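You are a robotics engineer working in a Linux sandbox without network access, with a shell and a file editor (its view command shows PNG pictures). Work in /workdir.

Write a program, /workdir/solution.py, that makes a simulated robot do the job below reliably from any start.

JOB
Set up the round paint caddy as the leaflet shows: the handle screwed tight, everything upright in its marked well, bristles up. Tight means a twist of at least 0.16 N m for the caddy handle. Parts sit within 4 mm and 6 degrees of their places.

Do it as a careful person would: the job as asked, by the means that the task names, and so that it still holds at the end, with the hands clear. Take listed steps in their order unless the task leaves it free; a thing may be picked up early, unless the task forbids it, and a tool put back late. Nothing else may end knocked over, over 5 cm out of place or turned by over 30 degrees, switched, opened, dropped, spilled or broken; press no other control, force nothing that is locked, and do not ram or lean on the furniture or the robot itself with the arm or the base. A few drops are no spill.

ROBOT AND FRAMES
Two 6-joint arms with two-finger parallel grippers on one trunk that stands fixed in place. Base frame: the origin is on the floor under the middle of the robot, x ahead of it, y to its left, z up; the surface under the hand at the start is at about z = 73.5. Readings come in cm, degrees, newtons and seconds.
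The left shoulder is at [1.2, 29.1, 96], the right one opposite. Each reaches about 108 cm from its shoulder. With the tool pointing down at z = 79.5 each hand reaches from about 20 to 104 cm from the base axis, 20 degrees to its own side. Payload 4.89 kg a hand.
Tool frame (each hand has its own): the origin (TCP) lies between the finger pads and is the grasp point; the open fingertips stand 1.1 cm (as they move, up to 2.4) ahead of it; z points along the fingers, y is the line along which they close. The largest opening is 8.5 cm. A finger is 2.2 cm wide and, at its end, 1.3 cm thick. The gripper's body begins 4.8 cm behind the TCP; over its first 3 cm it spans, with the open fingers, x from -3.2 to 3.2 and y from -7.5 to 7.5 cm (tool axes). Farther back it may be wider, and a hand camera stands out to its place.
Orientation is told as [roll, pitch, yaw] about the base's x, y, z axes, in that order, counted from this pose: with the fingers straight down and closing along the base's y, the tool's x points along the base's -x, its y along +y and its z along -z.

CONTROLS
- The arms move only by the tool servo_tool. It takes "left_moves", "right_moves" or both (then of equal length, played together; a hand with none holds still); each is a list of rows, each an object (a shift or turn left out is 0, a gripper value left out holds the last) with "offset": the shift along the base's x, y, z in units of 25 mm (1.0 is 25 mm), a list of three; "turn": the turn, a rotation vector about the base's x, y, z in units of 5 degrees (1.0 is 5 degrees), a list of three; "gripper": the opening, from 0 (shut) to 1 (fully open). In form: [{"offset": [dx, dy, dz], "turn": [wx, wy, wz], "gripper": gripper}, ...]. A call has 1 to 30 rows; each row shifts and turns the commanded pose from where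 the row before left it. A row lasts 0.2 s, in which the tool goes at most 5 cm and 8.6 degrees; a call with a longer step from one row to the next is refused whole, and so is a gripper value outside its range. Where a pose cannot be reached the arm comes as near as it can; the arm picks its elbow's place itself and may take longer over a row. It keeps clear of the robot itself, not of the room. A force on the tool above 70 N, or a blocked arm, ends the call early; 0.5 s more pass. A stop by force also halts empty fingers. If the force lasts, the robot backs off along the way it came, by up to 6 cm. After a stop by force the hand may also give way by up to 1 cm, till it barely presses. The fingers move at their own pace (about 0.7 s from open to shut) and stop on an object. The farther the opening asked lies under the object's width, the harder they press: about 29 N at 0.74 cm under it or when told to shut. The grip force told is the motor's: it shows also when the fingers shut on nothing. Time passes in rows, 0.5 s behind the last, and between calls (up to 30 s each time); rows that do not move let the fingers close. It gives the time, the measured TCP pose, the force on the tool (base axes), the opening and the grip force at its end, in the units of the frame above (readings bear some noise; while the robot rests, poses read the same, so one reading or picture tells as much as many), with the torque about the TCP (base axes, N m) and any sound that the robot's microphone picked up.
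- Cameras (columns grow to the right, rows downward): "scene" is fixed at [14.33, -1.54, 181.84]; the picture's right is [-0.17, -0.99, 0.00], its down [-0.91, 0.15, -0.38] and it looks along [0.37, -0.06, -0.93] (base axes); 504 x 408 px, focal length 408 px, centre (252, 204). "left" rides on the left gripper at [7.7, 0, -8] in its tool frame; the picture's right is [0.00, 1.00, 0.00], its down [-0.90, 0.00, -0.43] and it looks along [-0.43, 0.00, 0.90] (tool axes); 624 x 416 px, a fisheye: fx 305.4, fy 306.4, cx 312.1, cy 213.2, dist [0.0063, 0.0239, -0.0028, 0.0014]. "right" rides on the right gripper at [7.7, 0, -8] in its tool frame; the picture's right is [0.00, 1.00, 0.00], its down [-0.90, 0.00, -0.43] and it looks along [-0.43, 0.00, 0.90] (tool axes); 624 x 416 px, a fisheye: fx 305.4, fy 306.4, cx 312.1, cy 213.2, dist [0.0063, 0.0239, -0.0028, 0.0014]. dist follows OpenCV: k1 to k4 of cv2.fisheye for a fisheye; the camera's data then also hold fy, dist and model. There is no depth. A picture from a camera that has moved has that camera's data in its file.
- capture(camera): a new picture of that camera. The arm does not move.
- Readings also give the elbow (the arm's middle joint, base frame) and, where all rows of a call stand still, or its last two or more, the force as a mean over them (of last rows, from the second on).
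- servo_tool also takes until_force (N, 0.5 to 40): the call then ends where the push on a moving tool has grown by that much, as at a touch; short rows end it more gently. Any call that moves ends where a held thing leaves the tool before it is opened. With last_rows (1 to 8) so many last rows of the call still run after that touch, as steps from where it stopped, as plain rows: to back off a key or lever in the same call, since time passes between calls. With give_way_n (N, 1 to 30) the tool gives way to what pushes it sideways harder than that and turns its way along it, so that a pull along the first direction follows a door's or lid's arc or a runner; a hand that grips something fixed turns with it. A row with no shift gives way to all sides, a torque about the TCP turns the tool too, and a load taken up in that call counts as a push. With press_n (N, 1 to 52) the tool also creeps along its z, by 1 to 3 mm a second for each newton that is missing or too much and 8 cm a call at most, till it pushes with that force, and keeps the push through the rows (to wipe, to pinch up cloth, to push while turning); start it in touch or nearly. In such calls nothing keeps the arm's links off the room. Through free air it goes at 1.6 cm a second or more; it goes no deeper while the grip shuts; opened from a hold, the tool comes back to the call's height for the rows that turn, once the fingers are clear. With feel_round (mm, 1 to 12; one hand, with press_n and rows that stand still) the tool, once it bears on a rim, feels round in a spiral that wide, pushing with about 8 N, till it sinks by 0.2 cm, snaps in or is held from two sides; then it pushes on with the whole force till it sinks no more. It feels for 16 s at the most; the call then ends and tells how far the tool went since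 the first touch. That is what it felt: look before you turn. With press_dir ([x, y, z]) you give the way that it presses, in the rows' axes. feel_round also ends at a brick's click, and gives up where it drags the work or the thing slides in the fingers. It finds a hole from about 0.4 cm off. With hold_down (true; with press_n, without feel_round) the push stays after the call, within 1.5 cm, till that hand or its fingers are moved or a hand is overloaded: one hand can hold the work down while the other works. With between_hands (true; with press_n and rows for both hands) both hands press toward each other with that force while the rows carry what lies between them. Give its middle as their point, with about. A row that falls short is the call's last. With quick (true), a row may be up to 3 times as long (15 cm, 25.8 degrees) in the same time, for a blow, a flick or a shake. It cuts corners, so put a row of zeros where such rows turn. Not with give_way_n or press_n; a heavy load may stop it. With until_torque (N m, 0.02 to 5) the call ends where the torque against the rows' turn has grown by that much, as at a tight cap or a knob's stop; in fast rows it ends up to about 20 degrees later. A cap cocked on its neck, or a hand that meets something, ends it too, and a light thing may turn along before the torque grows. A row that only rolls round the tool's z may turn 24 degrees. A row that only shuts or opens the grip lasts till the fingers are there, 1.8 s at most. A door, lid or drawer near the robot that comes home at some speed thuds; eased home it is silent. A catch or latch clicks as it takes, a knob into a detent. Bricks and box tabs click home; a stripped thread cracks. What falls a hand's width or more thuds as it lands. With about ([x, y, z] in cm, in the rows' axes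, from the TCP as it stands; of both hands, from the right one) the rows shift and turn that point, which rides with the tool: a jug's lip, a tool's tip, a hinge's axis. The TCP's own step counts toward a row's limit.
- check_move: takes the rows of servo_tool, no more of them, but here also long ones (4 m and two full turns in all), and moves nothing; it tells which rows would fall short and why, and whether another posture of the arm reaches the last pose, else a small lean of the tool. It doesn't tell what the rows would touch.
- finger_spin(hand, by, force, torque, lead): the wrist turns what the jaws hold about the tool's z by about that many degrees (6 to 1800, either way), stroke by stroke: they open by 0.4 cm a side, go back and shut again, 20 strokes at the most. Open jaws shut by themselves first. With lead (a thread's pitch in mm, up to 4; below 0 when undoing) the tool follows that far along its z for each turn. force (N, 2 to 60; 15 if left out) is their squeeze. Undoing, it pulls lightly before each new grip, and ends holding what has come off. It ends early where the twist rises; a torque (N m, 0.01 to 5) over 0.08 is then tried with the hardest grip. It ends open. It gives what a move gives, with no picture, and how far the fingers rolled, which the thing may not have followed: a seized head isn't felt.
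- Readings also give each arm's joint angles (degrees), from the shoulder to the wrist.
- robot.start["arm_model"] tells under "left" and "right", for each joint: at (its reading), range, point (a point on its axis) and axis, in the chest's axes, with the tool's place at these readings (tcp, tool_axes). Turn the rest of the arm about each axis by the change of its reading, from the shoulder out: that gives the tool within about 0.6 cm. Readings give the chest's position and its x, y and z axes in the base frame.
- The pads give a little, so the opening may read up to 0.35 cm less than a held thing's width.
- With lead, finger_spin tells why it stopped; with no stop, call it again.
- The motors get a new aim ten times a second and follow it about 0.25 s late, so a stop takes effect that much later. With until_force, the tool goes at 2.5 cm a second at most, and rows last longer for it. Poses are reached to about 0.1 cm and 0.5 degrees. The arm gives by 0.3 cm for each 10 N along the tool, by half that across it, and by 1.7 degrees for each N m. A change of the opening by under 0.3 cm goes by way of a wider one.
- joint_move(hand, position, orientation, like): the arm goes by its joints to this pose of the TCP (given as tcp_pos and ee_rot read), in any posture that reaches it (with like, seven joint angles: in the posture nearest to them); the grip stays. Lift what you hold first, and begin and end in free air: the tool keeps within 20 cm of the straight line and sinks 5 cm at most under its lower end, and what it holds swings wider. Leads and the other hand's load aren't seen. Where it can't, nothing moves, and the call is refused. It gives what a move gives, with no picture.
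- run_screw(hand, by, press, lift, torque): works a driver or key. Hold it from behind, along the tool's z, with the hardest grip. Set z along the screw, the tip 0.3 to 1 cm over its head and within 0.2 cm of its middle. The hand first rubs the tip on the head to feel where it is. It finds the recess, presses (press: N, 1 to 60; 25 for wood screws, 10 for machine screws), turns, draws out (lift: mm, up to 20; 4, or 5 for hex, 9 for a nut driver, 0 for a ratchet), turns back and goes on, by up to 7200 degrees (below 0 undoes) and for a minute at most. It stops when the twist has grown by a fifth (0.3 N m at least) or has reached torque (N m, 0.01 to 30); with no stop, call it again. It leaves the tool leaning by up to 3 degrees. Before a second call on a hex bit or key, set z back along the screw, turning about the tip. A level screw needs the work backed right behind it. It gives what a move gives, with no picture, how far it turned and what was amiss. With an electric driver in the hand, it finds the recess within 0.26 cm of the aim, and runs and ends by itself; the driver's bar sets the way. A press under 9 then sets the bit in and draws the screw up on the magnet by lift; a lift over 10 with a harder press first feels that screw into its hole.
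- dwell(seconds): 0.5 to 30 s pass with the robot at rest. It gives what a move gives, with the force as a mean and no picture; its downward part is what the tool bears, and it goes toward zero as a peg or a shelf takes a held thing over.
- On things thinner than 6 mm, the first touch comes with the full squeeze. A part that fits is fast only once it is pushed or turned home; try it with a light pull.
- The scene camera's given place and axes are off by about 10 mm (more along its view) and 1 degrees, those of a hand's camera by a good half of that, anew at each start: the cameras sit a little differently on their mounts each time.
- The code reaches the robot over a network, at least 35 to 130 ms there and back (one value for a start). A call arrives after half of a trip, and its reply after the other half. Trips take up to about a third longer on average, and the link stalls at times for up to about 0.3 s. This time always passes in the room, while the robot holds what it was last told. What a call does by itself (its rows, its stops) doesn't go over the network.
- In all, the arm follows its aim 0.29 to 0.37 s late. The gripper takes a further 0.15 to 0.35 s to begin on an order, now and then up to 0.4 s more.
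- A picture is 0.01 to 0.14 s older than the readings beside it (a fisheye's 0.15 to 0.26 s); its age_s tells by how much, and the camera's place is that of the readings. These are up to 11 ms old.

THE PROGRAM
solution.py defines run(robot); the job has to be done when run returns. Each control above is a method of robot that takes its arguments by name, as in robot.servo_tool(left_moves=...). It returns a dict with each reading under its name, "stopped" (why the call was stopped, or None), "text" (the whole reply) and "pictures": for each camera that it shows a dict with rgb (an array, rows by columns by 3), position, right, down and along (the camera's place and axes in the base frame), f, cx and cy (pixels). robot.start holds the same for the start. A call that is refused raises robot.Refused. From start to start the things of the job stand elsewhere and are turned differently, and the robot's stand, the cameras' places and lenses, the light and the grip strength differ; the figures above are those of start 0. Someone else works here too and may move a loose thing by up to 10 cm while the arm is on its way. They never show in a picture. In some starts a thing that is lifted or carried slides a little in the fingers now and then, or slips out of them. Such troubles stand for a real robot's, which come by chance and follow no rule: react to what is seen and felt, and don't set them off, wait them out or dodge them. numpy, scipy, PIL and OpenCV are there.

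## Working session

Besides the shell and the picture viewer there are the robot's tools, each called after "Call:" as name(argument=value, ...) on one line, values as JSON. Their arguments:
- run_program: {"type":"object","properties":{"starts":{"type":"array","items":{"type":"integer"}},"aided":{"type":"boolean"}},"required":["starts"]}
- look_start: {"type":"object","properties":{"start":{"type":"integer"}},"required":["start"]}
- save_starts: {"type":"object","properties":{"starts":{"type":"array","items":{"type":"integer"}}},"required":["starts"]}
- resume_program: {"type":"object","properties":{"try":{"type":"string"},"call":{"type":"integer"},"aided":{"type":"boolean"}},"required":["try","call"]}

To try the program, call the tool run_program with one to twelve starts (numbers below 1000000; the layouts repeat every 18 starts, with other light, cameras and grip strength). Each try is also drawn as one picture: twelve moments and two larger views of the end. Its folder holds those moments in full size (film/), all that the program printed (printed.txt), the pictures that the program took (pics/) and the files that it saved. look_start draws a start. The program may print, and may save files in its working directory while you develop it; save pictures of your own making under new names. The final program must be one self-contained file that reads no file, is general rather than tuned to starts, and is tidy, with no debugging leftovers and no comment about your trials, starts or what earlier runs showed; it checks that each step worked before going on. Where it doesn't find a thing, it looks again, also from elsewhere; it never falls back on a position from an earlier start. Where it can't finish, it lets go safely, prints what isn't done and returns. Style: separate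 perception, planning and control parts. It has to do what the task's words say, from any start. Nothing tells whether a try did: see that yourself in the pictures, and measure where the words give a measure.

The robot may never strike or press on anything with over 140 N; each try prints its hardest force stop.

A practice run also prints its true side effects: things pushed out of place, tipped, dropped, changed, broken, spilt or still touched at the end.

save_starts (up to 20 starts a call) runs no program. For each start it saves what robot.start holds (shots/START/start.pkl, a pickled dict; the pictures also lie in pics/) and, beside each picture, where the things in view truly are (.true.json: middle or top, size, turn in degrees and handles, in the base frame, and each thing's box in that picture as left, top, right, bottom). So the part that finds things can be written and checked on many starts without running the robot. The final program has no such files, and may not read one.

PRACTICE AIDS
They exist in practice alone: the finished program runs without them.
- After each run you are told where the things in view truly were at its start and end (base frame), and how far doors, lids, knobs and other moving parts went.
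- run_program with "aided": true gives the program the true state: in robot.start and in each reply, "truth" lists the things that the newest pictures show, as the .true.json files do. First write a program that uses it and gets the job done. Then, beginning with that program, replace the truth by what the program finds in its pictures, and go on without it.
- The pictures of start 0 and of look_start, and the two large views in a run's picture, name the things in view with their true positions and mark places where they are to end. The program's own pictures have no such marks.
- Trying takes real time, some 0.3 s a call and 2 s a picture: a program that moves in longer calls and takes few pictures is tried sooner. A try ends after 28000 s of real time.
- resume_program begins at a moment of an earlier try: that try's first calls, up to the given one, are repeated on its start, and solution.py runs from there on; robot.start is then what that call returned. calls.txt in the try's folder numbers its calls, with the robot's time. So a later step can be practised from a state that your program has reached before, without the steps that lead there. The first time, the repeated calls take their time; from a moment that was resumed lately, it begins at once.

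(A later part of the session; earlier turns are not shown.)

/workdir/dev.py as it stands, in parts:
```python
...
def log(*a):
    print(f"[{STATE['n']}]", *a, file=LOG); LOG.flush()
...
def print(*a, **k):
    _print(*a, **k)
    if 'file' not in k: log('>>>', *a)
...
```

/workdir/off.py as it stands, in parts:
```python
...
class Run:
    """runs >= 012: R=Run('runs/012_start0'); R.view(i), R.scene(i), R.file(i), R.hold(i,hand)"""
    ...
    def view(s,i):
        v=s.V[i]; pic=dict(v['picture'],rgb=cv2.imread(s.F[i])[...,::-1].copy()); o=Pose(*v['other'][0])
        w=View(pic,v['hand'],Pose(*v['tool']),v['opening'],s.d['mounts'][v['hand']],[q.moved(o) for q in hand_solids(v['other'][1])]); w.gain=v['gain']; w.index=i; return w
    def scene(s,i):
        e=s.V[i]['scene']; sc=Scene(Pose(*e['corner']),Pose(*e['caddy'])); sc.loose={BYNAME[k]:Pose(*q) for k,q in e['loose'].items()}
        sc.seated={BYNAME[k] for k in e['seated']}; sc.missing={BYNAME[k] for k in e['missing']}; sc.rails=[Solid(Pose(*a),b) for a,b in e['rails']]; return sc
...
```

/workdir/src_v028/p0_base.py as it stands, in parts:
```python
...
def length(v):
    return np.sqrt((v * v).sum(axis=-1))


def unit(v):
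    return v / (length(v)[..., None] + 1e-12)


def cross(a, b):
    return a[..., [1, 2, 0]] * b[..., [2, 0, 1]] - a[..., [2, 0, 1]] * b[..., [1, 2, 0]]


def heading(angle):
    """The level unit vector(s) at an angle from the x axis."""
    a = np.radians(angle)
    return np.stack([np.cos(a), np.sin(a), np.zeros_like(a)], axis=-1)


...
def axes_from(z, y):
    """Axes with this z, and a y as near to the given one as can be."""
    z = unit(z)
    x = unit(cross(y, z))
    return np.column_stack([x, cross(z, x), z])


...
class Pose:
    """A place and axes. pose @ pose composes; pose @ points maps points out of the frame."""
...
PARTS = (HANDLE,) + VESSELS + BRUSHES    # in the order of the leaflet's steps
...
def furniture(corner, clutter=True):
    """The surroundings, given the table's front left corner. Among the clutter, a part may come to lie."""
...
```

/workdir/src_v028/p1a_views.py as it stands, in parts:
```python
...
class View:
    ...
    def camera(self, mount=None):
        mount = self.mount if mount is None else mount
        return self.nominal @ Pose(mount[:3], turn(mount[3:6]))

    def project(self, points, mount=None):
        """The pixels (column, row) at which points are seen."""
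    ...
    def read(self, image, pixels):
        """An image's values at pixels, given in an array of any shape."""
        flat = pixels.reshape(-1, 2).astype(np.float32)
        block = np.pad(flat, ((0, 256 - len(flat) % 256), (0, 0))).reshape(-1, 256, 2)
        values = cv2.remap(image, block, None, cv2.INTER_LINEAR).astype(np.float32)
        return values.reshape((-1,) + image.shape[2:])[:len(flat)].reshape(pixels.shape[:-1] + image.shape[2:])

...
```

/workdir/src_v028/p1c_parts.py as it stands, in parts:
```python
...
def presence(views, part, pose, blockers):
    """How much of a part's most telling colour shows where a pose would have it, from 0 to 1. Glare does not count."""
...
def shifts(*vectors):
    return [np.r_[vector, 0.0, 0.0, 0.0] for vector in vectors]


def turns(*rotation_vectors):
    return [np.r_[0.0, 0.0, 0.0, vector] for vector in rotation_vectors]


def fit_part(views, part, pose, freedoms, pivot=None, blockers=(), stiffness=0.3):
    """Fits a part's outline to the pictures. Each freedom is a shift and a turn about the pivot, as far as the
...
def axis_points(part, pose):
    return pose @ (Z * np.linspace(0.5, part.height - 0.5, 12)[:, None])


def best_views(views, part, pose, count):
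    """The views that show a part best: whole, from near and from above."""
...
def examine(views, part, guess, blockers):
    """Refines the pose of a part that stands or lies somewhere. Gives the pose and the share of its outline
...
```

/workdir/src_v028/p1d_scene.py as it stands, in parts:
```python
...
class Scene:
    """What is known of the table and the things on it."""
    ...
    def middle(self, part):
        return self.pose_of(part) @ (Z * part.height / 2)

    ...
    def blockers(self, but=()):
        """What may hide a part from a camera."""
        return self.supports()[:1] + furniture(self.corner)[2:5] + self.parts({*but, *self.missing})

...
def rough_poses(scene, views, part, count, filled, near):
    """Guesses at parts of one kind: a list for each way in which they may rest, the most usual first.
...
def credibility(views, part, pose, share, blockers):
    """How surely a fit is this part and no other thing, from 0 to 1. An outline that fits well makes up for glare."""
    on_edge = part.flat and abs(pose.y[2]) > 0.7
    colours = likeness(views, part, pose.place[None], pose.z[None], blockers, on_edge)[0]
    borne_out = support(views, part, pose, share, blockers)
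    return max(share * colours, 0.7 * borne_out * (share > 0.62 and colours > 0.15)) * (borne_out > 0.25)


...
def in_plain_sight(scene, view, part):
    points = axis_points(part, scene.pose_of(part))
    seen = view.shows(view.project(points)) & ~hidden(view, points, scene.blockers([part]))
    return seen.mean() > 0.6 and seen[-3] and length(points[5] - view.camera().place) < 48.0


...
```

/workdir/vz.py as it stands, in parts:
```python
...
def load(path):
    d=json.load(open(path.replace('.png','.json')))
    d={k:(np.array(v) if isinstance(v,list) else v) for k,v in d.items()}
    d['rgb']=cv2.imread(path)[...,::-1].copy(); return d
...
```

```bash
cd /workdir && grep -n -A32 "PLAN fine brush" runs/029_start304/log.txt | cut -c1-260 | head -60
```

```text
95:[436] PLAN fine brush  right lean 90 cost 2.6  t 893.9 cpu 43 mem 315 20:40
96-[440]  recheck v88 missing [] [ 74.7  -23.12  74.24] moved [-0.91 -0.14  0.  ] q 0.77 TRUE [74.8, -22.8, 75.1] tilt 90 yaw -7.0
97-[446]   stop servo_tool stopped in row 6 (right hand): the force on the tool changed by as muc [] r [ 75.15 -20.65  76.34] [ -0.1  -1.6 -96.4] F[0.1 0.3 1.7] o1.77 
98-[447] >>> Trying again: the fingers did not get hold of the fine brush.
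99-[459]  seat fine brush v89,90,91,92 None sh 0.44 pr 0.13 [71.13  0.73 83.1 ] TRUE [74.8, -22.8, 75.1] tilt 90 yaw -7.0
100-[459]  recheck v89,90,91,92 missing []
101-[459]  find_missing v89,90,91,92 missing [] {}
102:[459] PLAN fine brush  right lean 90 cost 2.8  t 937.6 cpu 45 mem 315 20:40
103-[463]  recheck v93 missing [] [ 74.82 -22.91  75.12] moved [0.   0.04 0.  ] q 0.80 TRUE [74.8, -22.8, 75.1] tilt 90 yaw -7.0
104-[474]  grip r [ 74.92 -20.37  76.9 ] [  7.9   0.  -96.9] F[ 0.4 -0.1  0. ] o0.77 width 0.80 err [ 0.15  0.05 -0.1 ]
105-[477] PASS_OVER
106-[483]   held v96,95 LOCATE foot [5.92 0.   1.81] d [0.06 0.   0.1 ] swing -0.7 share 0.76 mid [ 62.46 -16.08  88.12] [ 62.44 -16.11  88.08] TRUE [62.4, -16.1, 88.0] tilt 34 yaw 99.0
107-[490]  grip l [ 63.71 -13.85  91.75] [-20.1 -28.7 -81.1] F[-0.1  0.5  0.3] o0.75 width 0.80 err [0.03 0.05 0.  ]
108-[496]   held v98,97 LOCATE foot [-0.01  0.   12.86] d [-0.02  0.   -0.03] swing 0.6 share 0.84 mid [ 62.52 -16.12  88.05] [ 62.54 -16.2   88.13] TRUE [62.5, -16.1, 88.0] tilt 35 yaw 99.0
109-[505]  lower left 0.10 err [0.   0.17 0.1 ] l [71.21  0.8  87.66] [ 0.1 -0.6 80. ] F[-1.2  0.7  0.1] o0.75
110-[511]  seat fine brush v101 (array([0.17, 0.02, 0.  ]), 'lean 0.0') sh 0.49 pr 0.75 [71.21  0.78 83.1 ] TRUE [71.3, 0.5, 83.1] tilt 3 yaw -100.0
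111-[526]  seat mixing beaker v102,103,104,105,106 (array([-0.09, -0.11, -0.15]), 'lean 0.0') sh 0.68 pr 0.86 [68.28 -3.5  77.5 ] TRUE [68.1, -3.6, 77.5] tilt 0 yaw 18.0
112-[526]  seat flake pot v102,103,104,105,106 (array([-0.01,  0.07, -0.03]), 'lean 0.0') sh 0.75 pr 1.00 [62.71 -5.64 78.  ] TRUE [62.6, -5.5, 78.0] tilt 0 yaw 122.0
113-[526]  seat base coat jar v102,103,104,105,106 (array([-0.06,  0.02, -0.03]), 'lean 0.0') sh 0.73 pr 1.00 [64.01 13.   78.4 ] TRUE [63.9, 13.0, 78.4] tilt 0 yaw 127.0
114-[526]  seat gold glitter v102,103,104,105,106 (array([-0.12, -0.05, -0.08]), 'lean 0.0') sh 0.78 pr 0.96 [54.45  8.94 80.5 ] TRUE [54.3, 8.9, 80.5] tilt 0 yaw -150.0
115-[526]  seat silver glitter v102,103,104,105,106 (array([ 0.01,  0.02, -0.09]), 'lean 0.0') sh 0.78 pr 0.99 [58.25 12.24 80.5 ] TRUE [58.2, 12.2, 80.5] tilt 0 yaw -73.0
116-[526]  seat pearl metallic v102,103,104,105,106 (array([0.04, 0.02, 0.04]), 'lean 0.0') sh 0.77 pr 1.00 [57.53 -4.34 79.8 ] TRUE [57.5, -4.3, 79.8] tilt 0 yaw -122.0
117-[526]  seat gold metallic v102,103,104,105,106 (array([-0.05,  0.  , -0.05]), 'lean 0.0') sh 0.73 pr 0.99 [54.04 -0.73 79.8 ] TRUE [53.9, -0.7, 79.8] tilt 0 yaw -102.0
118-[526]  seat silver metallic v102,103,104,105,106 (array([-0.07, -0.09,  0.02]), 'lean 0.0') sh 0.71 pr 1.00 [52.9   4.16 79.8 ] TRUE [52.8, 4.1, 79.8] tilt 0 yaw 91.0
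119-[526]  seat wide brush v102,103,104,105,106 (array([ 0.04,  0.1 , -0.08]), 'lean 0.4') sh 0.73 pr 0.98 [69.44  9.86 83.1 ] TRUE [69.4, 9.8, 83.1] tilt 0 yaw -49.0
120-[526]  seat narrow brush v102,103,104,105,106 (array([ 0.01, -0.01, -0.09]), 'lean 0.2') sh 0.78 pr 0.98 [71.63  4.82 83.1 ] TRUE [71.6, 4.8, 83.1] tilt 0 yaw 96.0
121-[526]  seat fine brush v102,103,104,105,106 (array([-0.11,  0.16,  0.19]), 'lean 3.1') sh 0.70 pr 0.88 [71.21  0.78 83.1 ] TRUE [71.3, 0.5, 83.1] tilt 3 yaw -100.0
122-[526] STRAIGHTEN
123-[535]  grip r [71.42  0.28 87.65] [  1.8 -12.8  86.6] F[ 0.3 -1.1  0.9] o0.76 width 0.80 err [ 0.01 -0.   -0.07]
124-[554]  seat mixing beaker v107,108,109,110,111 (array([-0.06, -0.14, -0.18]), 'lean 0.0') sh 0.69 pr 0.87 [68.28 -3.5  77.5 ] TRUE [68.1, -3.6, 77.5] tilt 0 yaw 18.0
125-[554]  seat flake pot v107,108,109,110,111 (array([-0.01,  0.05, -0.05]), 'lean 0.0') sh 0.72 pr 1.00 [62.71 -5.64 78.  ] TRUE [62.6, -5.5, 78.0] tilt 0 yaw 122.0
126-[554]  seat base coat jar v107,108,109,110,111 (array([-0.05,  0.  , -0.04]), 'lean 0.0') sh 0.73 pr 1.00 [64.01 13.   78.4 ] TRUE [63.9, 13.0, 78.4] tilt 0 yaw 127.0
127-[554]  seat gold glitter v107,108,109,110,111 (array([-0.12, -0.06, -0.11]), 'lean 0.0') sh 0.76 pr 0.96 [54.45  8.94 80.5 ] TRUE [54.3, 8.9, 80.5] tilt 0 yaw -150.0
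128-[554]  seat silver glitter v107,108,109,110,111 (array([ 0.03, -0.  , -0.09]), 'lean 0.0') sh 0.80 pr 1.00 [58.25 12.24 80.5 ] TRUE [58.2, 12.2, 80.5] tilt 0 yaw -73.0
129-[554]  seat pearl metallic v107,108,109,110,111 (array([0.05, 0.  , 0.02]), 'lean 0.0') sh 0.76 pr 1.00 [57.53 -4.34 79.8 ] TRUE [57.5, -4.3, 79.8] tilt 0 yaw -122.0
130-[554]  seat gold metallic v107,108,109,110,111 (array([-0.04, -0.  , -0.06]), 'lean 0.0') sh 0.73 pr 0.99 [54.04 -0.73 79.8 ] TRUE [53.9, -0.7, 79.8] tilt 0 yaw -102.0
131-[554]  seat silver metallic v107,108,109,110,111 (array([-0.06, -0.1 ,  0.02]), 'lean 0.0') sh 0.73 pr 1.00 [52.9   4.16 79.8 ] TRUE [52.8, 4.1, 79.8] tilt 0 yaw 91.0
132-[554]  seat wide brush v107,108,109,110,111 (array([ 0.04,  0.07, -0.09]), 'lean 0.3') sh 0.73 pr 0.98 [69.44  9.86 83.1 ] TRUE [69.4, 9.8, 83.1] tilt 0 yaw -49.0
133-[554]  seat narrow brush v107,108,109,110,111 (array([ 0.05, -0.02, -0.07]), 'lean 0.1') sh 0.79 pr 0.98 [71.63  4.82 83.1 ] TRUE [71.6, 4.8, 83.1] tilt 0 yaw 96.0
134-[554]  seat fine brush v107,108,109,110,111 (array([-0.07,  0.02,  0.29]), 'lean 0.3') sh 0.66 pr 0.90 [71.21  0.78 83.1 ] TRUE [71.1, 0.8, 83.1] tilt 0 yaw -96.0
```

```bash
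cd /workdir && export OMP_NUM_THREADS=1 OPENBLAS_NUM_THREADS=1 && python3 - <<'E'
import re,glob,numpy as np
rows=[]
for f in sorted(glob.glob('runs/02[2-9]*/log.txt')):
    part=None
    for l in open(f):
        m=re.search(r'PLAN (\w+ \w+)',l)
        if m: part=m.group(1)
        m=re.search(r'recheck v\d+ missing \[(.*?)\] \[(.*?)\] moved \[(.*?)\] q ([\d.]+) TRUE \[(.*?)\]',l)
        if m:
            e=np.array(m.group(2).split(),float); mv=np.array(m.group(3).split(),float); t=np.array(m.group(5).split(','),float)
            rows.append((f[5:18],part,np.linalg.norm(mv),e-t,float(m.group(4)),m.group(1)))
print(len(rows))
for r in rows:
    if r[2]>0.4 or np.linalg.norm(r[3])>0.45: print(r[0],r[1],'moved %.2f'%r[2],r[3].round(2),r[4],r[5])
E
```

```text
415
022_start185/ flake pot moved 0.41 [0.02 0.02 0.  ] 0.73 
023_start196/ wide brush moved 3.13 [-0.05  0.05  0.02] 0.87 
024_start202/ mixing beaker moved 0.00 [2.1  5.98 0.  ] 0.0 'mixing beaker'
024_start204/ mixing beaker moved 0.00 [-5.53 -7.34  0.  ] 0.0 'mixing beaker'
024_start204/ fine brush moved 0.71 [ 0.11 -0.25  0.02] 0.94 
024_start207/ narrow brush moved 1.55 [0.08 0.   0.02] 0.9 
025_start209/ narrow brush moved 1.21 [0.06 0.05 0.02] 0.75 
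025_start210/ wide brush moved 0.54 [-0.02 -0.12 -0.1 ] 0.82 
025_start216/ mixing beaker moved 0.00 [-0.34 -5.45  0.  ] 0.0 'mixing beaker'
029_start304/ fine brush moved 0.92 [-0.1  -0.32 -0.86] 0.77 
```

```bash
cd /workdir && export OMP_NUM_THREADS=1 OPENBLAS_NUM_THREADS=1 && head -8 runs/029_start304/log.txt | cut -c1-200; cat > /tmp/e.py <<'E'
exec(open('/workdir/off.py').read())
R=Run('runs/029_start304'); sc=R.scene(14); part=PARTS[11]
print([ (i,R.V[i]['tag']) for i in range(16)])
V=[R.view(i) for i in range(14) if R.V[i]['tag'] in('first_look','survey','run')]
print(len(V), sc.middle(part), sc.loose[part].z)
s=Scene(sc.corner,sc.caddy)
filled=furniture(s.corner)
for rank,gs in enumerate(rough_poses(s,V,part,4,filled,None)):
    for g in gs:
        pose,share=examine(V,part,g,s.blockers()); q=credibility(V,part,pose,share,s.blockers())
        if q>0.15: print(rank,g@(Z*8.4),pose@(Z*8.4),pose.z,round(share,2),round(q,2),[v.index for v in best_views(V,part,g,4)])
for i in range(13,89):
    s=R.scene(i)
    if part in s.loose: print(i,s.middle(part),end='; ') if i%6==0 else 0
E
python3 /tmp/e.py
```

```text
[23]  caddy v0,1,2,3,4,5,6 [62.24  3.81] -92.38 share 1.00
[42]  caddy v0,1,2,3,4,5,6,7,8,9,10,11,12 [62.23  3.78] -92.42 share 0.99
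[42]  find_missing v0,1,2,3,4,5,6,7,8,9,10,11,12 missing [] {}
[42]  recheck v0,1,2,3,4,5,6,7,8,9,10,11,12 missing []
[42] PLAN caddy handle  right lean 0 cost 0.5  t 61.9 cpu 20 mem 315 20:30
[45]  recheck v13 missing [] [ 55.24 -14.72  79.1 ] moved [-0.01  0.    0.  ] q 0.65 TRUE [55.2, -14.7, 79.1] tilt 0 yaw -106.0
[53]  grip r [ 55.33 -14.76  84.02] [ 0.   0.  14.9] F[-0.5 -0.3 -0.1] o3.54 width 3.52 err [-0.07 -0.06 -0.12]
[56] SCREW_IN
[(0, 'survey'), (1, 'survey'), (2, 'survey'), (3, 'survey'), (4, 'run'), (5, 'run'), (6, 'run'), (7, 'run'), (8, 'run'), (9, 'run'), (10, 'run'), (11, 'run'), (12, 'run'), (13, 'pick'), (14, 'pick'), (15, 'hover_over_seat')]
13 [ 75.35 -22.84  74.24] [-0.13 -0.99  0.03]
0 [ 75.17 -18.6   75.1 ] [ 75.61 -18.79  75.1 ] [0.12 0.99 0.  ] 0.58 0.37 [12, 0, 8, 6]
0 [ 74.93 -22.29  75.1 ] [ 75.05 -22.97  75.1 ] [-0.12 -0.99  0.  ] 0.72 0.51 [9, 8, 0, 6]
0 [ 74.48 -25.44  75.1 ] [ 74.51 -24.56  75.1 ] [-0.04 -1.    0.  ] 0.43 0.29 [9, 8, 4, 10]
1 [ 75.83 -24.09  73.9 ] [ 75.47 -23.02  73.9 ] [-0.11 -0.99  0.  ] 0.55 0.36 [9, 8, 0, 6]
1 [ 76.07 -19.5   73.9 ] [ 75.7  -20.74  73.9 ] [0.12 0.99 0.  ] 0.48 0.26 [12, 9, 8, 6]
1 [ 75.38 -26.79  73.9 ] [ 75.34 -25.42  73.9 ] [-0.11 -0.99  0.  ] 0.49 0.35 [9, 8, 4, 10]
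18 [ 75.35 -22.84  74.24]; 24 [ 75.35 -22.84  74.24]; 30 [ 75.35 -22.84  74.24]; 36 [ 75.15 -23.72  74.24]; 42 [ 75.15 -23.72  74.24]; 48 [ 75.15 -23.72  74.24]; 54 [ 75.15 -23.72  74.24]; 60 [ 75.15 -23.72  74.24]; 66 [ 75.15 -23.72  74.24]; 72 [ 75.39 -22.95  74.24]; 78 [ 75.39 -22.95  74.24]; 84 [ 75.39 -22.95  74.24]; 
```

```bash
cd /workdir && export OMP_NUM_THREADS=1 OPENBLAS_NUM_THREADS=1 && cat > /tmp/e.py <<'E'
exec(open('/workdir/off.py').read())
R=Run('runs/029_start304'); sc=R.scene(13); part=PARTS[11]
V=[R.view(i) for i in range(13)]
g=Pose(np.array([75.05,-22.97,75.1])-8.4*unit(np.array([-0.12,-0.99,0])),axes_from(np.array([-0.12,-0.99,0]),X))
bl=sc.blockers([part]); views=best_views(V,part,g,4); across=unit(cross(g.z,Z))
pose,share=fit_part(views,part,g,shifts(0.55*across,cross(across,Z))+turns(5*Z),blockers=bl); print(pose@(Z*8.4),share)
fr=shifts(0.5*X,0.5*Y,0.8*Z)+turns(2*Z,7*across)
p2,s2=fit_part(views,part,pose,fr,blockers=bl); print(p2@(Z*8.4),s2)
t=Pose(np.array([74.8,-22.8,75.1])-8.4*heading(-97),axes_from(heading(-97),X)); print(fit_part(views,part,t,shifts(0.01*X),blockers=bl)[1])
ims=[]
for v in views+[V[7],V[10],V[11],V[12]]:
    im=v.rgb.copy(); im=cv2.resize(im,None,fx=4,fy=4,interpolation=cv2.INTER_CUBIC)
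    for P,c in((t,(255,0,0)),(p2,(0,255,0))):
        for q in v.project(axis_points(part,P))*4+1.5: cv2.circle(im,q.astype(int),1,c,-1)
    c=(v.project(t@(Z*8.4))*4).astype(int); im=np.pad(im,((200,200),(300,300),(0,0))); ims.append(im[c[1]+50:c[1]+350,c[0]:c[0]+600]); print(v.index,v.hand,length(v.camera().place-t@(Z*8.4)))
ims=[np.pad(i,((0,300-i.shape[0]),(0,600-i.shape[1]),(0,0))) for i in ims]
cv2.imwrite('v/a.png',np.vstack([np.hstack(ims[i:i+2]) for i in range(0,8,2)])[...,::-1])
E
python3 /tmp/e.py
```

```text
[ 75.04 -22.99  75.1 ] 0.7265625
[ 74.91 -22.93  75.32] 0.6796875
0.29533678756476683
9 right 43.589080228597716
8 right 52.258811770640975
0 left 54.18101426270449
6 left 49.2540676725542
7 right 53.91524122306157
10 right 43.70031879333064
11 right 51.1145612687323
12 right 38.772727366147215
```

View /workdir/v/a.png

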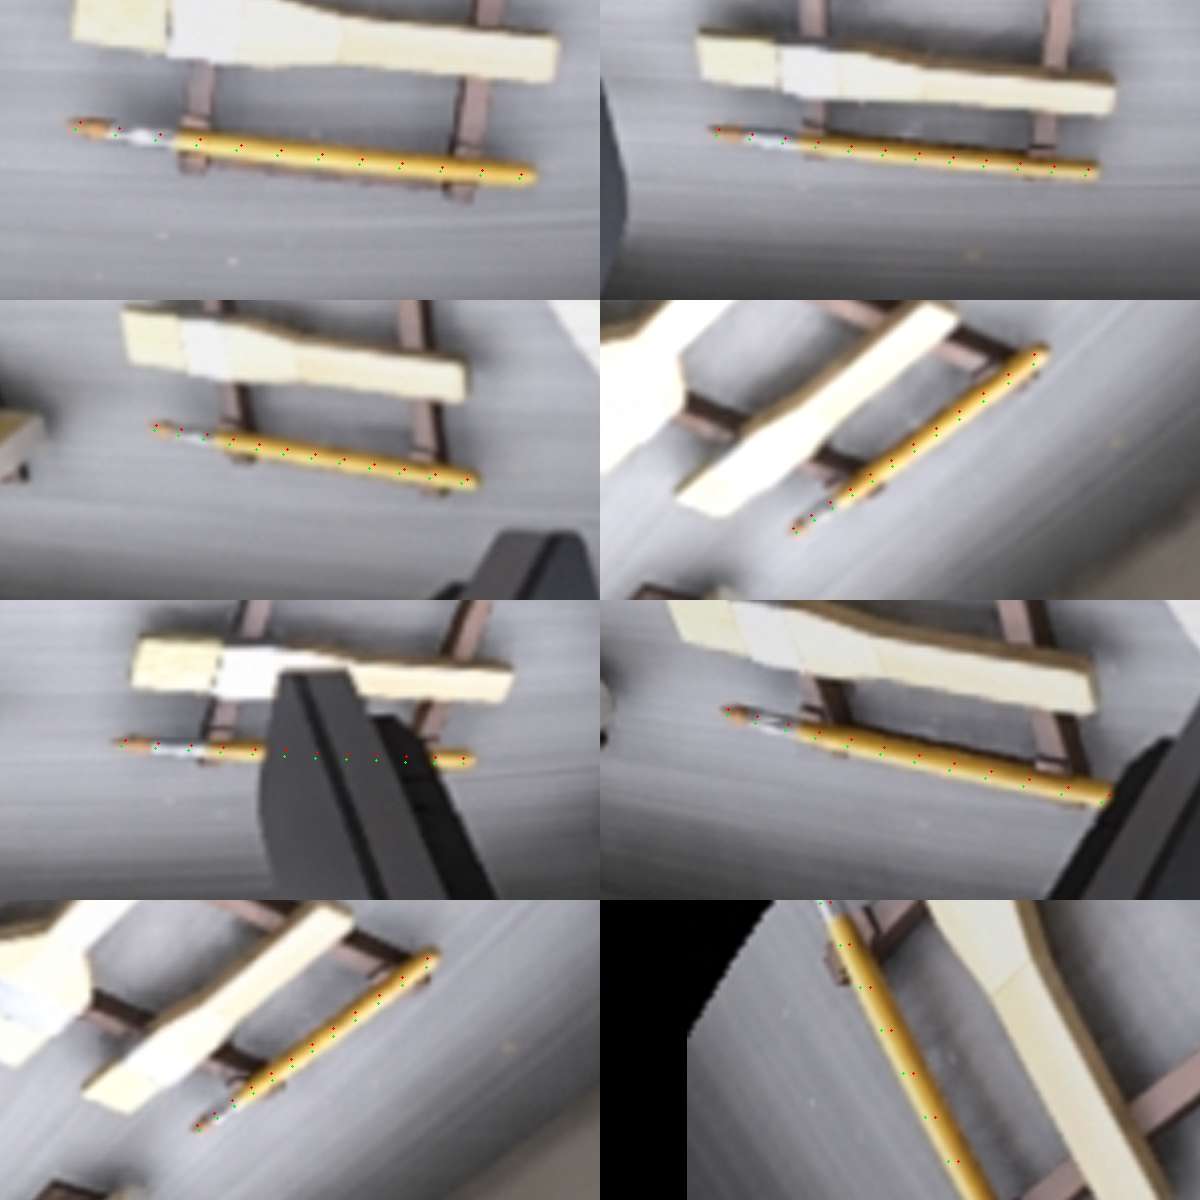

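```bash
cd /workdir && ls runs/028_start306/pics/*.png | wc -l; python3 - <<'E'
import glob,json
F=sorted(glob.glob('runs/028_start306/pics/*.json'),key=lambda f:int(f.split('/')[-1].split('_')[0]))
for f in F[55:]:
    d=json.load(open(f)); print(f.split('/')[-1][:-5],[round(x) for x in d['position']],end=' | ')
E
cat vz.py | head -20
```

```text
121
301_left [45, -19, 96] | 305_right [47, -32, 103] | 308_right [52, -42, 103] | 311_right [52, -21, 103] | 315_right [62, -46, 103] | 319_left [45, -19, 96] | 323_right [47, -32, 103] | 326_right [52, -42, 103] | 330_right [52, -21, 103] | 333_right [62, -46, 103] | 337_left [45, -19, 96] | 348_left [45, -19, 89] | 352_left [49, 2, 96] | 359_left [49, 2, 90] | 363_left [49, 2, 97] | 368_right [58, -22, 92] | 376_right [59, -22, 85] | 382_left [37, -12, 95] | 384_right [64, -26, 88] | 398_right [70, -23, 93] | 400_left [42, -15, 91] | 404_left [60, 6, 102] | 409_left [60, 6, 96] | 414_left [60, 6, 103] | 418_right [66, -20, 92] | 425_right [66, -20, 84] | 432_left [37, -12, 95] | 434_right [64, -26, 88] | 445_right [70, -23, 92] | 447_left [42, -15, 91] | 451_left [67, 3, 102] | 459_left [67, 3, 96] | 463_left [67, 3, 103] | 467_right [70, -20, 92] | 477_right [70, -20, 85] | 484_left [36, -12, 94] | 486_right [65, -26, 87] | 496_right [71, -22, 92] | 498_left [42, -15, 90] | 502_left [67, -1, 102] | 509_left [67, -1, 96] | 513_left [67, -1, 103] | 518_right [53, -8, 103] | 521_right [59, -20, 103] | 524_right [58, 2, 103] | 527_right [69, -23, 103] | 530_right [43, -6, 109] | 533_right [49, -18, 109] | 536_right [49, 5, 109] | 539_right [60, -21, 109] | 542_right [60, 9, 109] | 573_right [44, -6, 109] | 576_right [49, -17, 109] | 579_right [49, 6, 109] | 582_right [60, -21, 109] | 585_right [60, 9, 109] | 598_right [43, -6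, 109] | 602_right [49, -17, 109] | 605_right [49, 6, 109] | 608_right [60, -21, 109] | 611_right [60, 9, 109] | 625_right [44, -6, 109] | 628_right [49, -18, 109] | 632_right [49, 6, 109] | 635_right [60, -21, 109] | 638_right [60, 9, 109] | import pickle,numpy as np,cv2,json,sys
def load(path):
    d=json.load(open(path.replace('.png','.json')))
    d={k:(np.array(v) if isinstance(v,list) else v) for k,v in d.items()}
    d['rgb']=cv2.imread(path)[...,::-1].copy(); return d
def project(c,P):
    P=np.asarray(P,float); D=P-c['position']
    x=D@c['right'];y=D@c['down'];z=D@c['along']
    if c.get('model')=='fisheye':
        r=np.hypot(x,y)+1e-9; t=np.arctan2(r,z); k=c['dist']; t2=t*t
        td=t*(1+t2*(k[0]+t2*(k[1]+t2*(k[2]+t2*k[3]))))
        return np.stack([c['cx']+c['f']*td*x/r,c['cy']+c['fy']*td*y/r],-1)
    return np.stack([c['cx']+c['f']*x/z,c['cy']+c['f']*y/z],-1)
def rect(c,o,u,v,w,h,res):
    a,b=np.meshgrid(np.arange(-w/2,w/2,res),np.arange(-h/2,h/2,res))
    P=np.array(o)+a[...,None]*np.array(u)+b[...,None]*np.array(v)
    m=project(c,P).astype(np.float32)
    return cv2.remap(c['rgb'],m[...,0],m[...,1],cv2.INTER_CUBIC)
def save(p,im): cv2.imwrite(p,np.ascontiguousarray(im[...,::-1]))
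def grid(ims,n):
```

```bash
cd /workdir && P=runs/028_start306/pics; python3 vz.py v/a.png 3 0.68 $P/301_left.png $P/305_right.png $P/319_left.png $P/337_left.png $P/368_right.png $P/527_right.png $P/582_right.png $P/608_right.png $P/635_right.png
```

```text
(no output)
```

View /workdir/v/a.png

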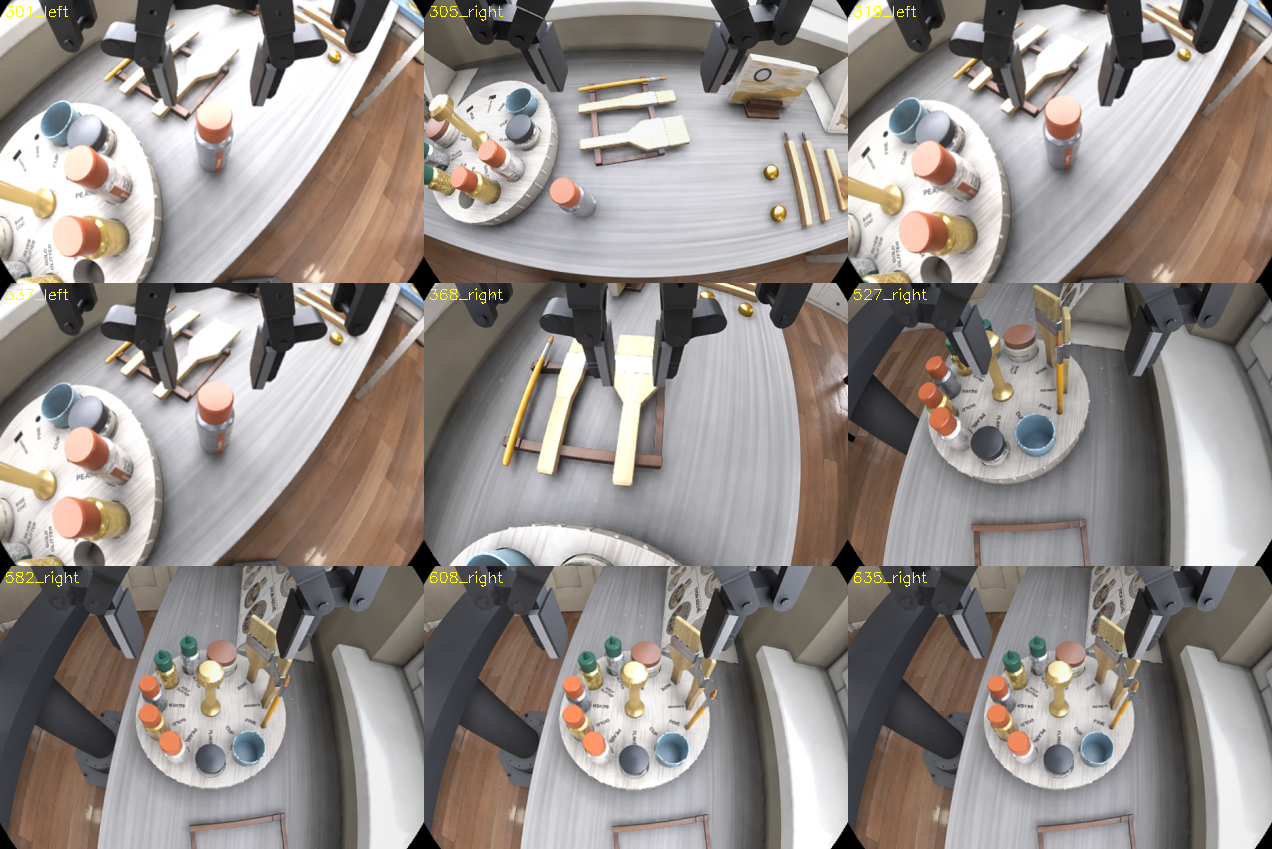

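```bash
cd /workdir && export OMP_NUM_THREADS=1 OPENBLAS_NUM_THREADS=1 && cat > /tmp/e.py <<'E'
exec(open('/workdir/off.py').read())
R=Run('runs/029_start306'); part=PARTS[9]
for i,v in enumerate(R.V):
    if v['tag']=='pick' and not v['holds']:
        sc=R.scene(i); w=R.view(i)
        if part in sc.loose and in_plain_sight(sc,w,part):
            bl=sc.blockers([part]); pose,share=examine([w],part,sc.loose[part],bl); print(i,w.hand,w.camera().place,round(share,2),round(presence([w],part,pose,bl),2),1/w.gain)
E
python3 /tmp/e.py; echo; cat runs/02[2-9]*/log.txt | grep -E " caddy v[0-9]+ " | awk '{print $NF}' | sort -n | head -30 | tr '\n' ' '; echo; cat runs/02[2-9]*/log.txt | grep -E " seat .* None" | cut -c1-150; cat runs/02[2-9]*/log.txt | grep -E ">>> " | sed 's/^\[[0-9]*\] //' | sort | uniq -c | sort -rn
```

```text
13 right [ 53.29 -42.51  99.32] 0.73 1.0 [165.  165.  169.5]
33 right [ 43.76 -42.55  96.23] 0.83 1.0 [213. 214. 219.]
53 left [ 44.64 -18.1   96.8 ] 0.54 1.0 [217.  215.  219.5]
58 right [ 58.72 -20.82  92.43] 0.77 1.0 [165.5 165.5 169. ]

0.79 0.79 0.82 0.83 0.84 0.85 0.86 0.86 0.88 0.88 0.88 0.88 0.89 0.89 0.89 0.89 0.89 0.89 0.99 1.00 1.00 
[406]  seat fine brush v83 None sh 0.89 pr 0.28 [77.49 -3.64 83.1 ] TRUE [77.5, -3.6, 83.1] tilt 0 yaw 79.0
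[419]  seat fine brush v88 None sh 0.65 pr 0.19 [70.06  1.66 83.1 ] TRUE [70.0, 1.9, 83.1] tilt 2 yaw -125.0
[138]  seat base coat jar v29,30,31,32 None sh 0.37 pr 0.00 [74.89 18.35 78.4 ] TRUE [60.5, -13.3, 77.2] tilt 0 yaw -127.0
[341]  seat wide brush v72 None sh 0.37 pr 1.00 [80.44 15.44 83.1 ] TRUE [80.4, 15.4, 83.1] tilt 0 yaw 133.0
[405]  seat narrow brush v85 None sh 0.40 pr 1.00 [82.83 10.5  83.1 ] TRUE [82.8, 10.4, 83.1] tilt 0 yaw 100.0
[461]  seat fine brush v98 None sh 0.37 pr 0.46 [82.57  6.42 83.1 ] TRUE [82.4, 6.1, 83.1] tilt 3 yaw -105.0
[418]  seat fine brush v83 None sh 0.63 pr 0.39 [67.25 13.83 83.1 ] TRUE [67.4, 13.8, 83.1] tilt 0 yaw -51.0
[149]  seat flake pot v31,32,33,34 None sh 0.29 pr 1.00 [53.95  3.05 78.  ] TRUE [58.0, 20.3, 75.7] tilt 90 yaw 35.0
[161]  seat flake pot v35,36,37,38 None sh 0.27 pr 1.00 [53.95  3.05 78.  ] TRUE [58.0, 20.3, 75.7] tilt 90 yaw 35.0
[173]  seat flake pot v39,40,41,42 None sh 0.35 pr 0.99 [53.95  3.05 78.  ] TRUE [58.0, 20.3, 75.7] tilt 90 yaw 35.0
[259]  seat gold glitter v56,57,58,59 None sh 0.25 pr 0.00 [67.91 12.28 80.5 ] TRUE [54.3, -25.3, 75.2] tilt 90 yaw 175.0
[196]  seat silver glitter v39,40,41,42 None sh 0.38 pr 0.00 [70.54  1.04 80.5 ] TRUE [52.1, 38.7, 79.3] tilt 0 yaw 79.0
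[334]  seat wide brush v66,67,68,69 None sh 0.27 pr 0.49 [59.28  2.89 83.1 ] TRUE [52.4, 36.2, 73.9] tilt 90 yaw -33.0
[514]  seat fine brush v101,102,103,104,105 None sh 0.76 pr 0.35 [57.02 11.88 83.1 ] TRUE [57.0, 12.2, 83.1] tilt 2 yaw -134.0
[541]  seat fine brush v110,111,112,113,114 None sh 0.74 pr 0.33 [57.02 11.88 83.1 ] TRUE [57.0, 12.2, 83.1] tilt 2 yaw -134.0
[568]  seat fine brush v119,120,121,122,123 None sh 0.78 pr 0.33 [57.02 11.88 83.1 ] TRUE [57.0, 12.2, 83.1] tilt 2 yaw -134.0
[595]  seat fine brush v128,129,130,131,132 None sh 0.77 pr 0.34 [57.02 11.88 83.1 ] TRUE [57.0, 12.2, 83.1] tilt 2 yaw -134.0
[622]  seat fine brush v137,138,139,140,141 None sh 0.76 pr 0.38 [57.02 11.88 83.1 ] TRUE [57.0, 12.2, 83.1] tilt 2 yaw -134.0
[375]  seat wide brush v73 None sh 0.39 pr 1.00 [69.34  9.82 83.1 ] TRUE [69.4, 9.9, 83.1] tilt 0 yaw 130.0
[486]  seat fine brush v95 None sh 0.24 pr 0.00 [71.12  0.8  83.1 ] TRUE [70.9, 1.0, 83.1] tilt 2 yaw -94.0
[403]  seat narrow brush v76,77,78,79 None sh 0.25 pr 0.48 [82.65 -9.73 83.1 ] TRUE [61.0, 10.3, 73.9] tilt 90 yaw -1.0
[279]  seat pearl metallic v57,58,59,60 None sh 0.31 pr 0.09 [68.02 -8.79 79.8 ] TRUE [62.9, 27.3, 78.6] tilt 0 yaw -119.0
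[461]  seat narrow brush v93 None sh 0.37 pr 0.96 [81.2   1.58 83.1 ] TRUE [81.2, 1.6, 83.1] tilt 0 yaw 102.0
[519]  seat fine brush v106 None sh 0.58 pr 0.25 [81.15 -2.5  83.1 ] TRUE [81.2, -2.7, 83.1] tilt 3 yaw 46.0
[80]  seat mixing beaker v18,19,20,21 None sh 0.00 pr 0.00 [ 88.36 -15.78  77.5 ] TRUE [66.6, 10.1, 76.3] tilt 0 yaw 99.0
[194]  seat fine brush v42,43,44,45 None sh 0.12 pr 0.00 [ 91.07 -11.34  83.1 ] TRUE [95.2, -41.4, 75.1] tilt 90 yaw -17.0
[79]  seat mixing beaker v18,19,20,21 None sh 0.47 pr 0.00 [67.2  -2.65 77.5 ] TRUE [64.6, 50.9, 76.3] tilt 0 yaw 1.0
[447]  seat fine brush v87 None sh 0.38 pr 0.99 [ 77.5 -13.6  83.1] TRUE [77.7, -13.2, 83.1] tilt 3 yaw 74.0
[461]  seat narrow brush v84 None sh 0.30 pr 0.96 [81.76  7.99 83.1 ] TRUE [81.8, 7.9, 83.1] tilt 0 yaw -173.0
[529]  seat fine brush v98 None sh 0.70 pr 0.00 [85.83  7.58 83.1 ] TRUE [85.5, 7.6, 83.1] tilt 2 yaw 124.0
[350]  seat wide brush v67 None sh 0.39 pr 1.00 [58.59 10.76 83.1 ] TRUE [58.5, 10.8, 83.1] tilt 0 yaw 48.0
[461]  seat fine brush v89 None sh 0.62 pr 0.17 [67.35 13.73 83.1 ] TRUE [67.7, 13.7, 83.1] tilt 3 yaw -45.0
[94]  seat mixing beaker v18,19,20,21 None sh 0.25 pr 0.00 [56.39 -2.36 77.5 ] TRUE [58.2, 30.1, 76.3] tilt 0 yaw -147.0
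[233]  seat silver glitter v44,45,46,47 None sh 0.23 pr 0.00 [71.43  8.71 80.5 ] TRUE [50.9, 22.3, 79.3] tilt 0 yaw -77.0
[296]  seat gold metallic v58,59,60,61 None sh 0.24 pr 0.00 [58.16 12.06 79.8 ] TRUE [46.8, 39.0, 78.6] tilt 0 yaw -66.0
[322]  seat gold metallic v64,65,66,67 None sh 0.17 pr 0.00 [58.16 12.06 79.8 ] TRUE [52.5, 21.9, 78.6] tilt 0 yaw -83.0
[265]  seat silver glitter v50,51,52,53 None sh 0.37 pr 0.00 [70.49  1.01 80.5 ] TRUE [52.0, 38.6, 79.3] tilt 0 yaw 82.0
[414]  seat silver metallic v77,78,79,80 None sh 0.28 pr 0.00 [75.47  9.25 79.8 ] TRUE [62.4, -10.6, 78.6] tilt 0 yaw 48.0
[85]  seat mixing beaker v18,19,20,21 None sh 0.00 pr 0.00 [ 64.72 -13.01  77.5 ] TRUE [44.6, 24.3, 76.3] tilt 0 yaw -172.0
[192]  seat fine brush v42,43,44,45 None sh 0.20 pr 0.00 [67.46 -8.59 83.1 ] TRUE [72.1, -29.3, 75.1] tilt 90 yaw 10.0
[395]  seat narrow brush v85 None sh 0.38 pr 0.96 [67.8  -4.49 83.1 ] TRUE [67.8, -4.5, 83.1] tilt 0 yaw -81.0
[455]  seat fine brush v98 None sh 0.79 pr 0.14 [67.52 -8.55 83.1 ] TRUE [67.5, -8.5, 83.1] tilt 0 yaw -90.0
[325]  seat wide brush v65 None sh 0.36 pr 1.00 [77.16 16.28 83.1 ] TRUE [77.1, 16.3, 83.1] tilt 0 yaw 131.0
[386]  seat narrow brush v78 None sh 0.28 pr 0.96 [79.4  11.23 83.1 ] TRUE [79.4, 11.3, 83.1] tilt 0 yaw 97.0
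[237]  seat silver glitter v46,47,48,49 None sh 0.26 pr 0.00 [58.12 12.25 80.5 ] TRUE [60.9, 22.7, 79.3] tilt 0 yaw -38.0
[459]  seat fine brush v89,90,91,92 None sh 0.44 pr 0.13 [71.13  0.73 83.1 ] TRUE [74.8, -22.8, 75.1] tilt 90 yaw -7.0
[442]  seat fine brush v84 None sh 0.71 pr 0.00 [67.54 -8.59 83.1 ] TRUE [67.5, -8.3, 83.1] tilt 2 yaw -89.0
     28 >>> The caddy is set up.
      4 >>> Trying again: the silver glitter slipped out of the fingers.
      3 >>> Trying again: the mixing beaker is no longer where it was.
      2 >>> Trying again: the fingers did not get hold of the narrow brush.
      1 >>> Trying again: the wide brush slipped out of the fingers.
      1 >>> Trying again: the silver metallic slipped out of the fingers.
      1 >>> Trying again: the mixing beaker cannot be brought over its place.
      1 >>> Trying again: the gold metallic slipped out of the fingers.
      1 >>> Trying again: the gold glitter slipped out of the fingers.
      1 >>> Trying again: the flake pot slipped out of the fingers.
      1 >>> Trying again: the fingers did not get hold of the wide brush.
      1 >>> Trying again: the fingers did not get hold of the pearl metallic.
      1 >>> Trying again: the fingers did not get hold of the mixing beaker.
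      1 >>> Trying again: the fingers did not get hold of the fine brush.
      1 >>> Trying again: the fine brush cannot be passed to the other hand.
      1 >>> Trying again: the caddy handle slipped out of the fingers.
      1 >>> Trying again: the base coat jar slipped out of the fingers.
      1 >>> Not done: fine brush.
```

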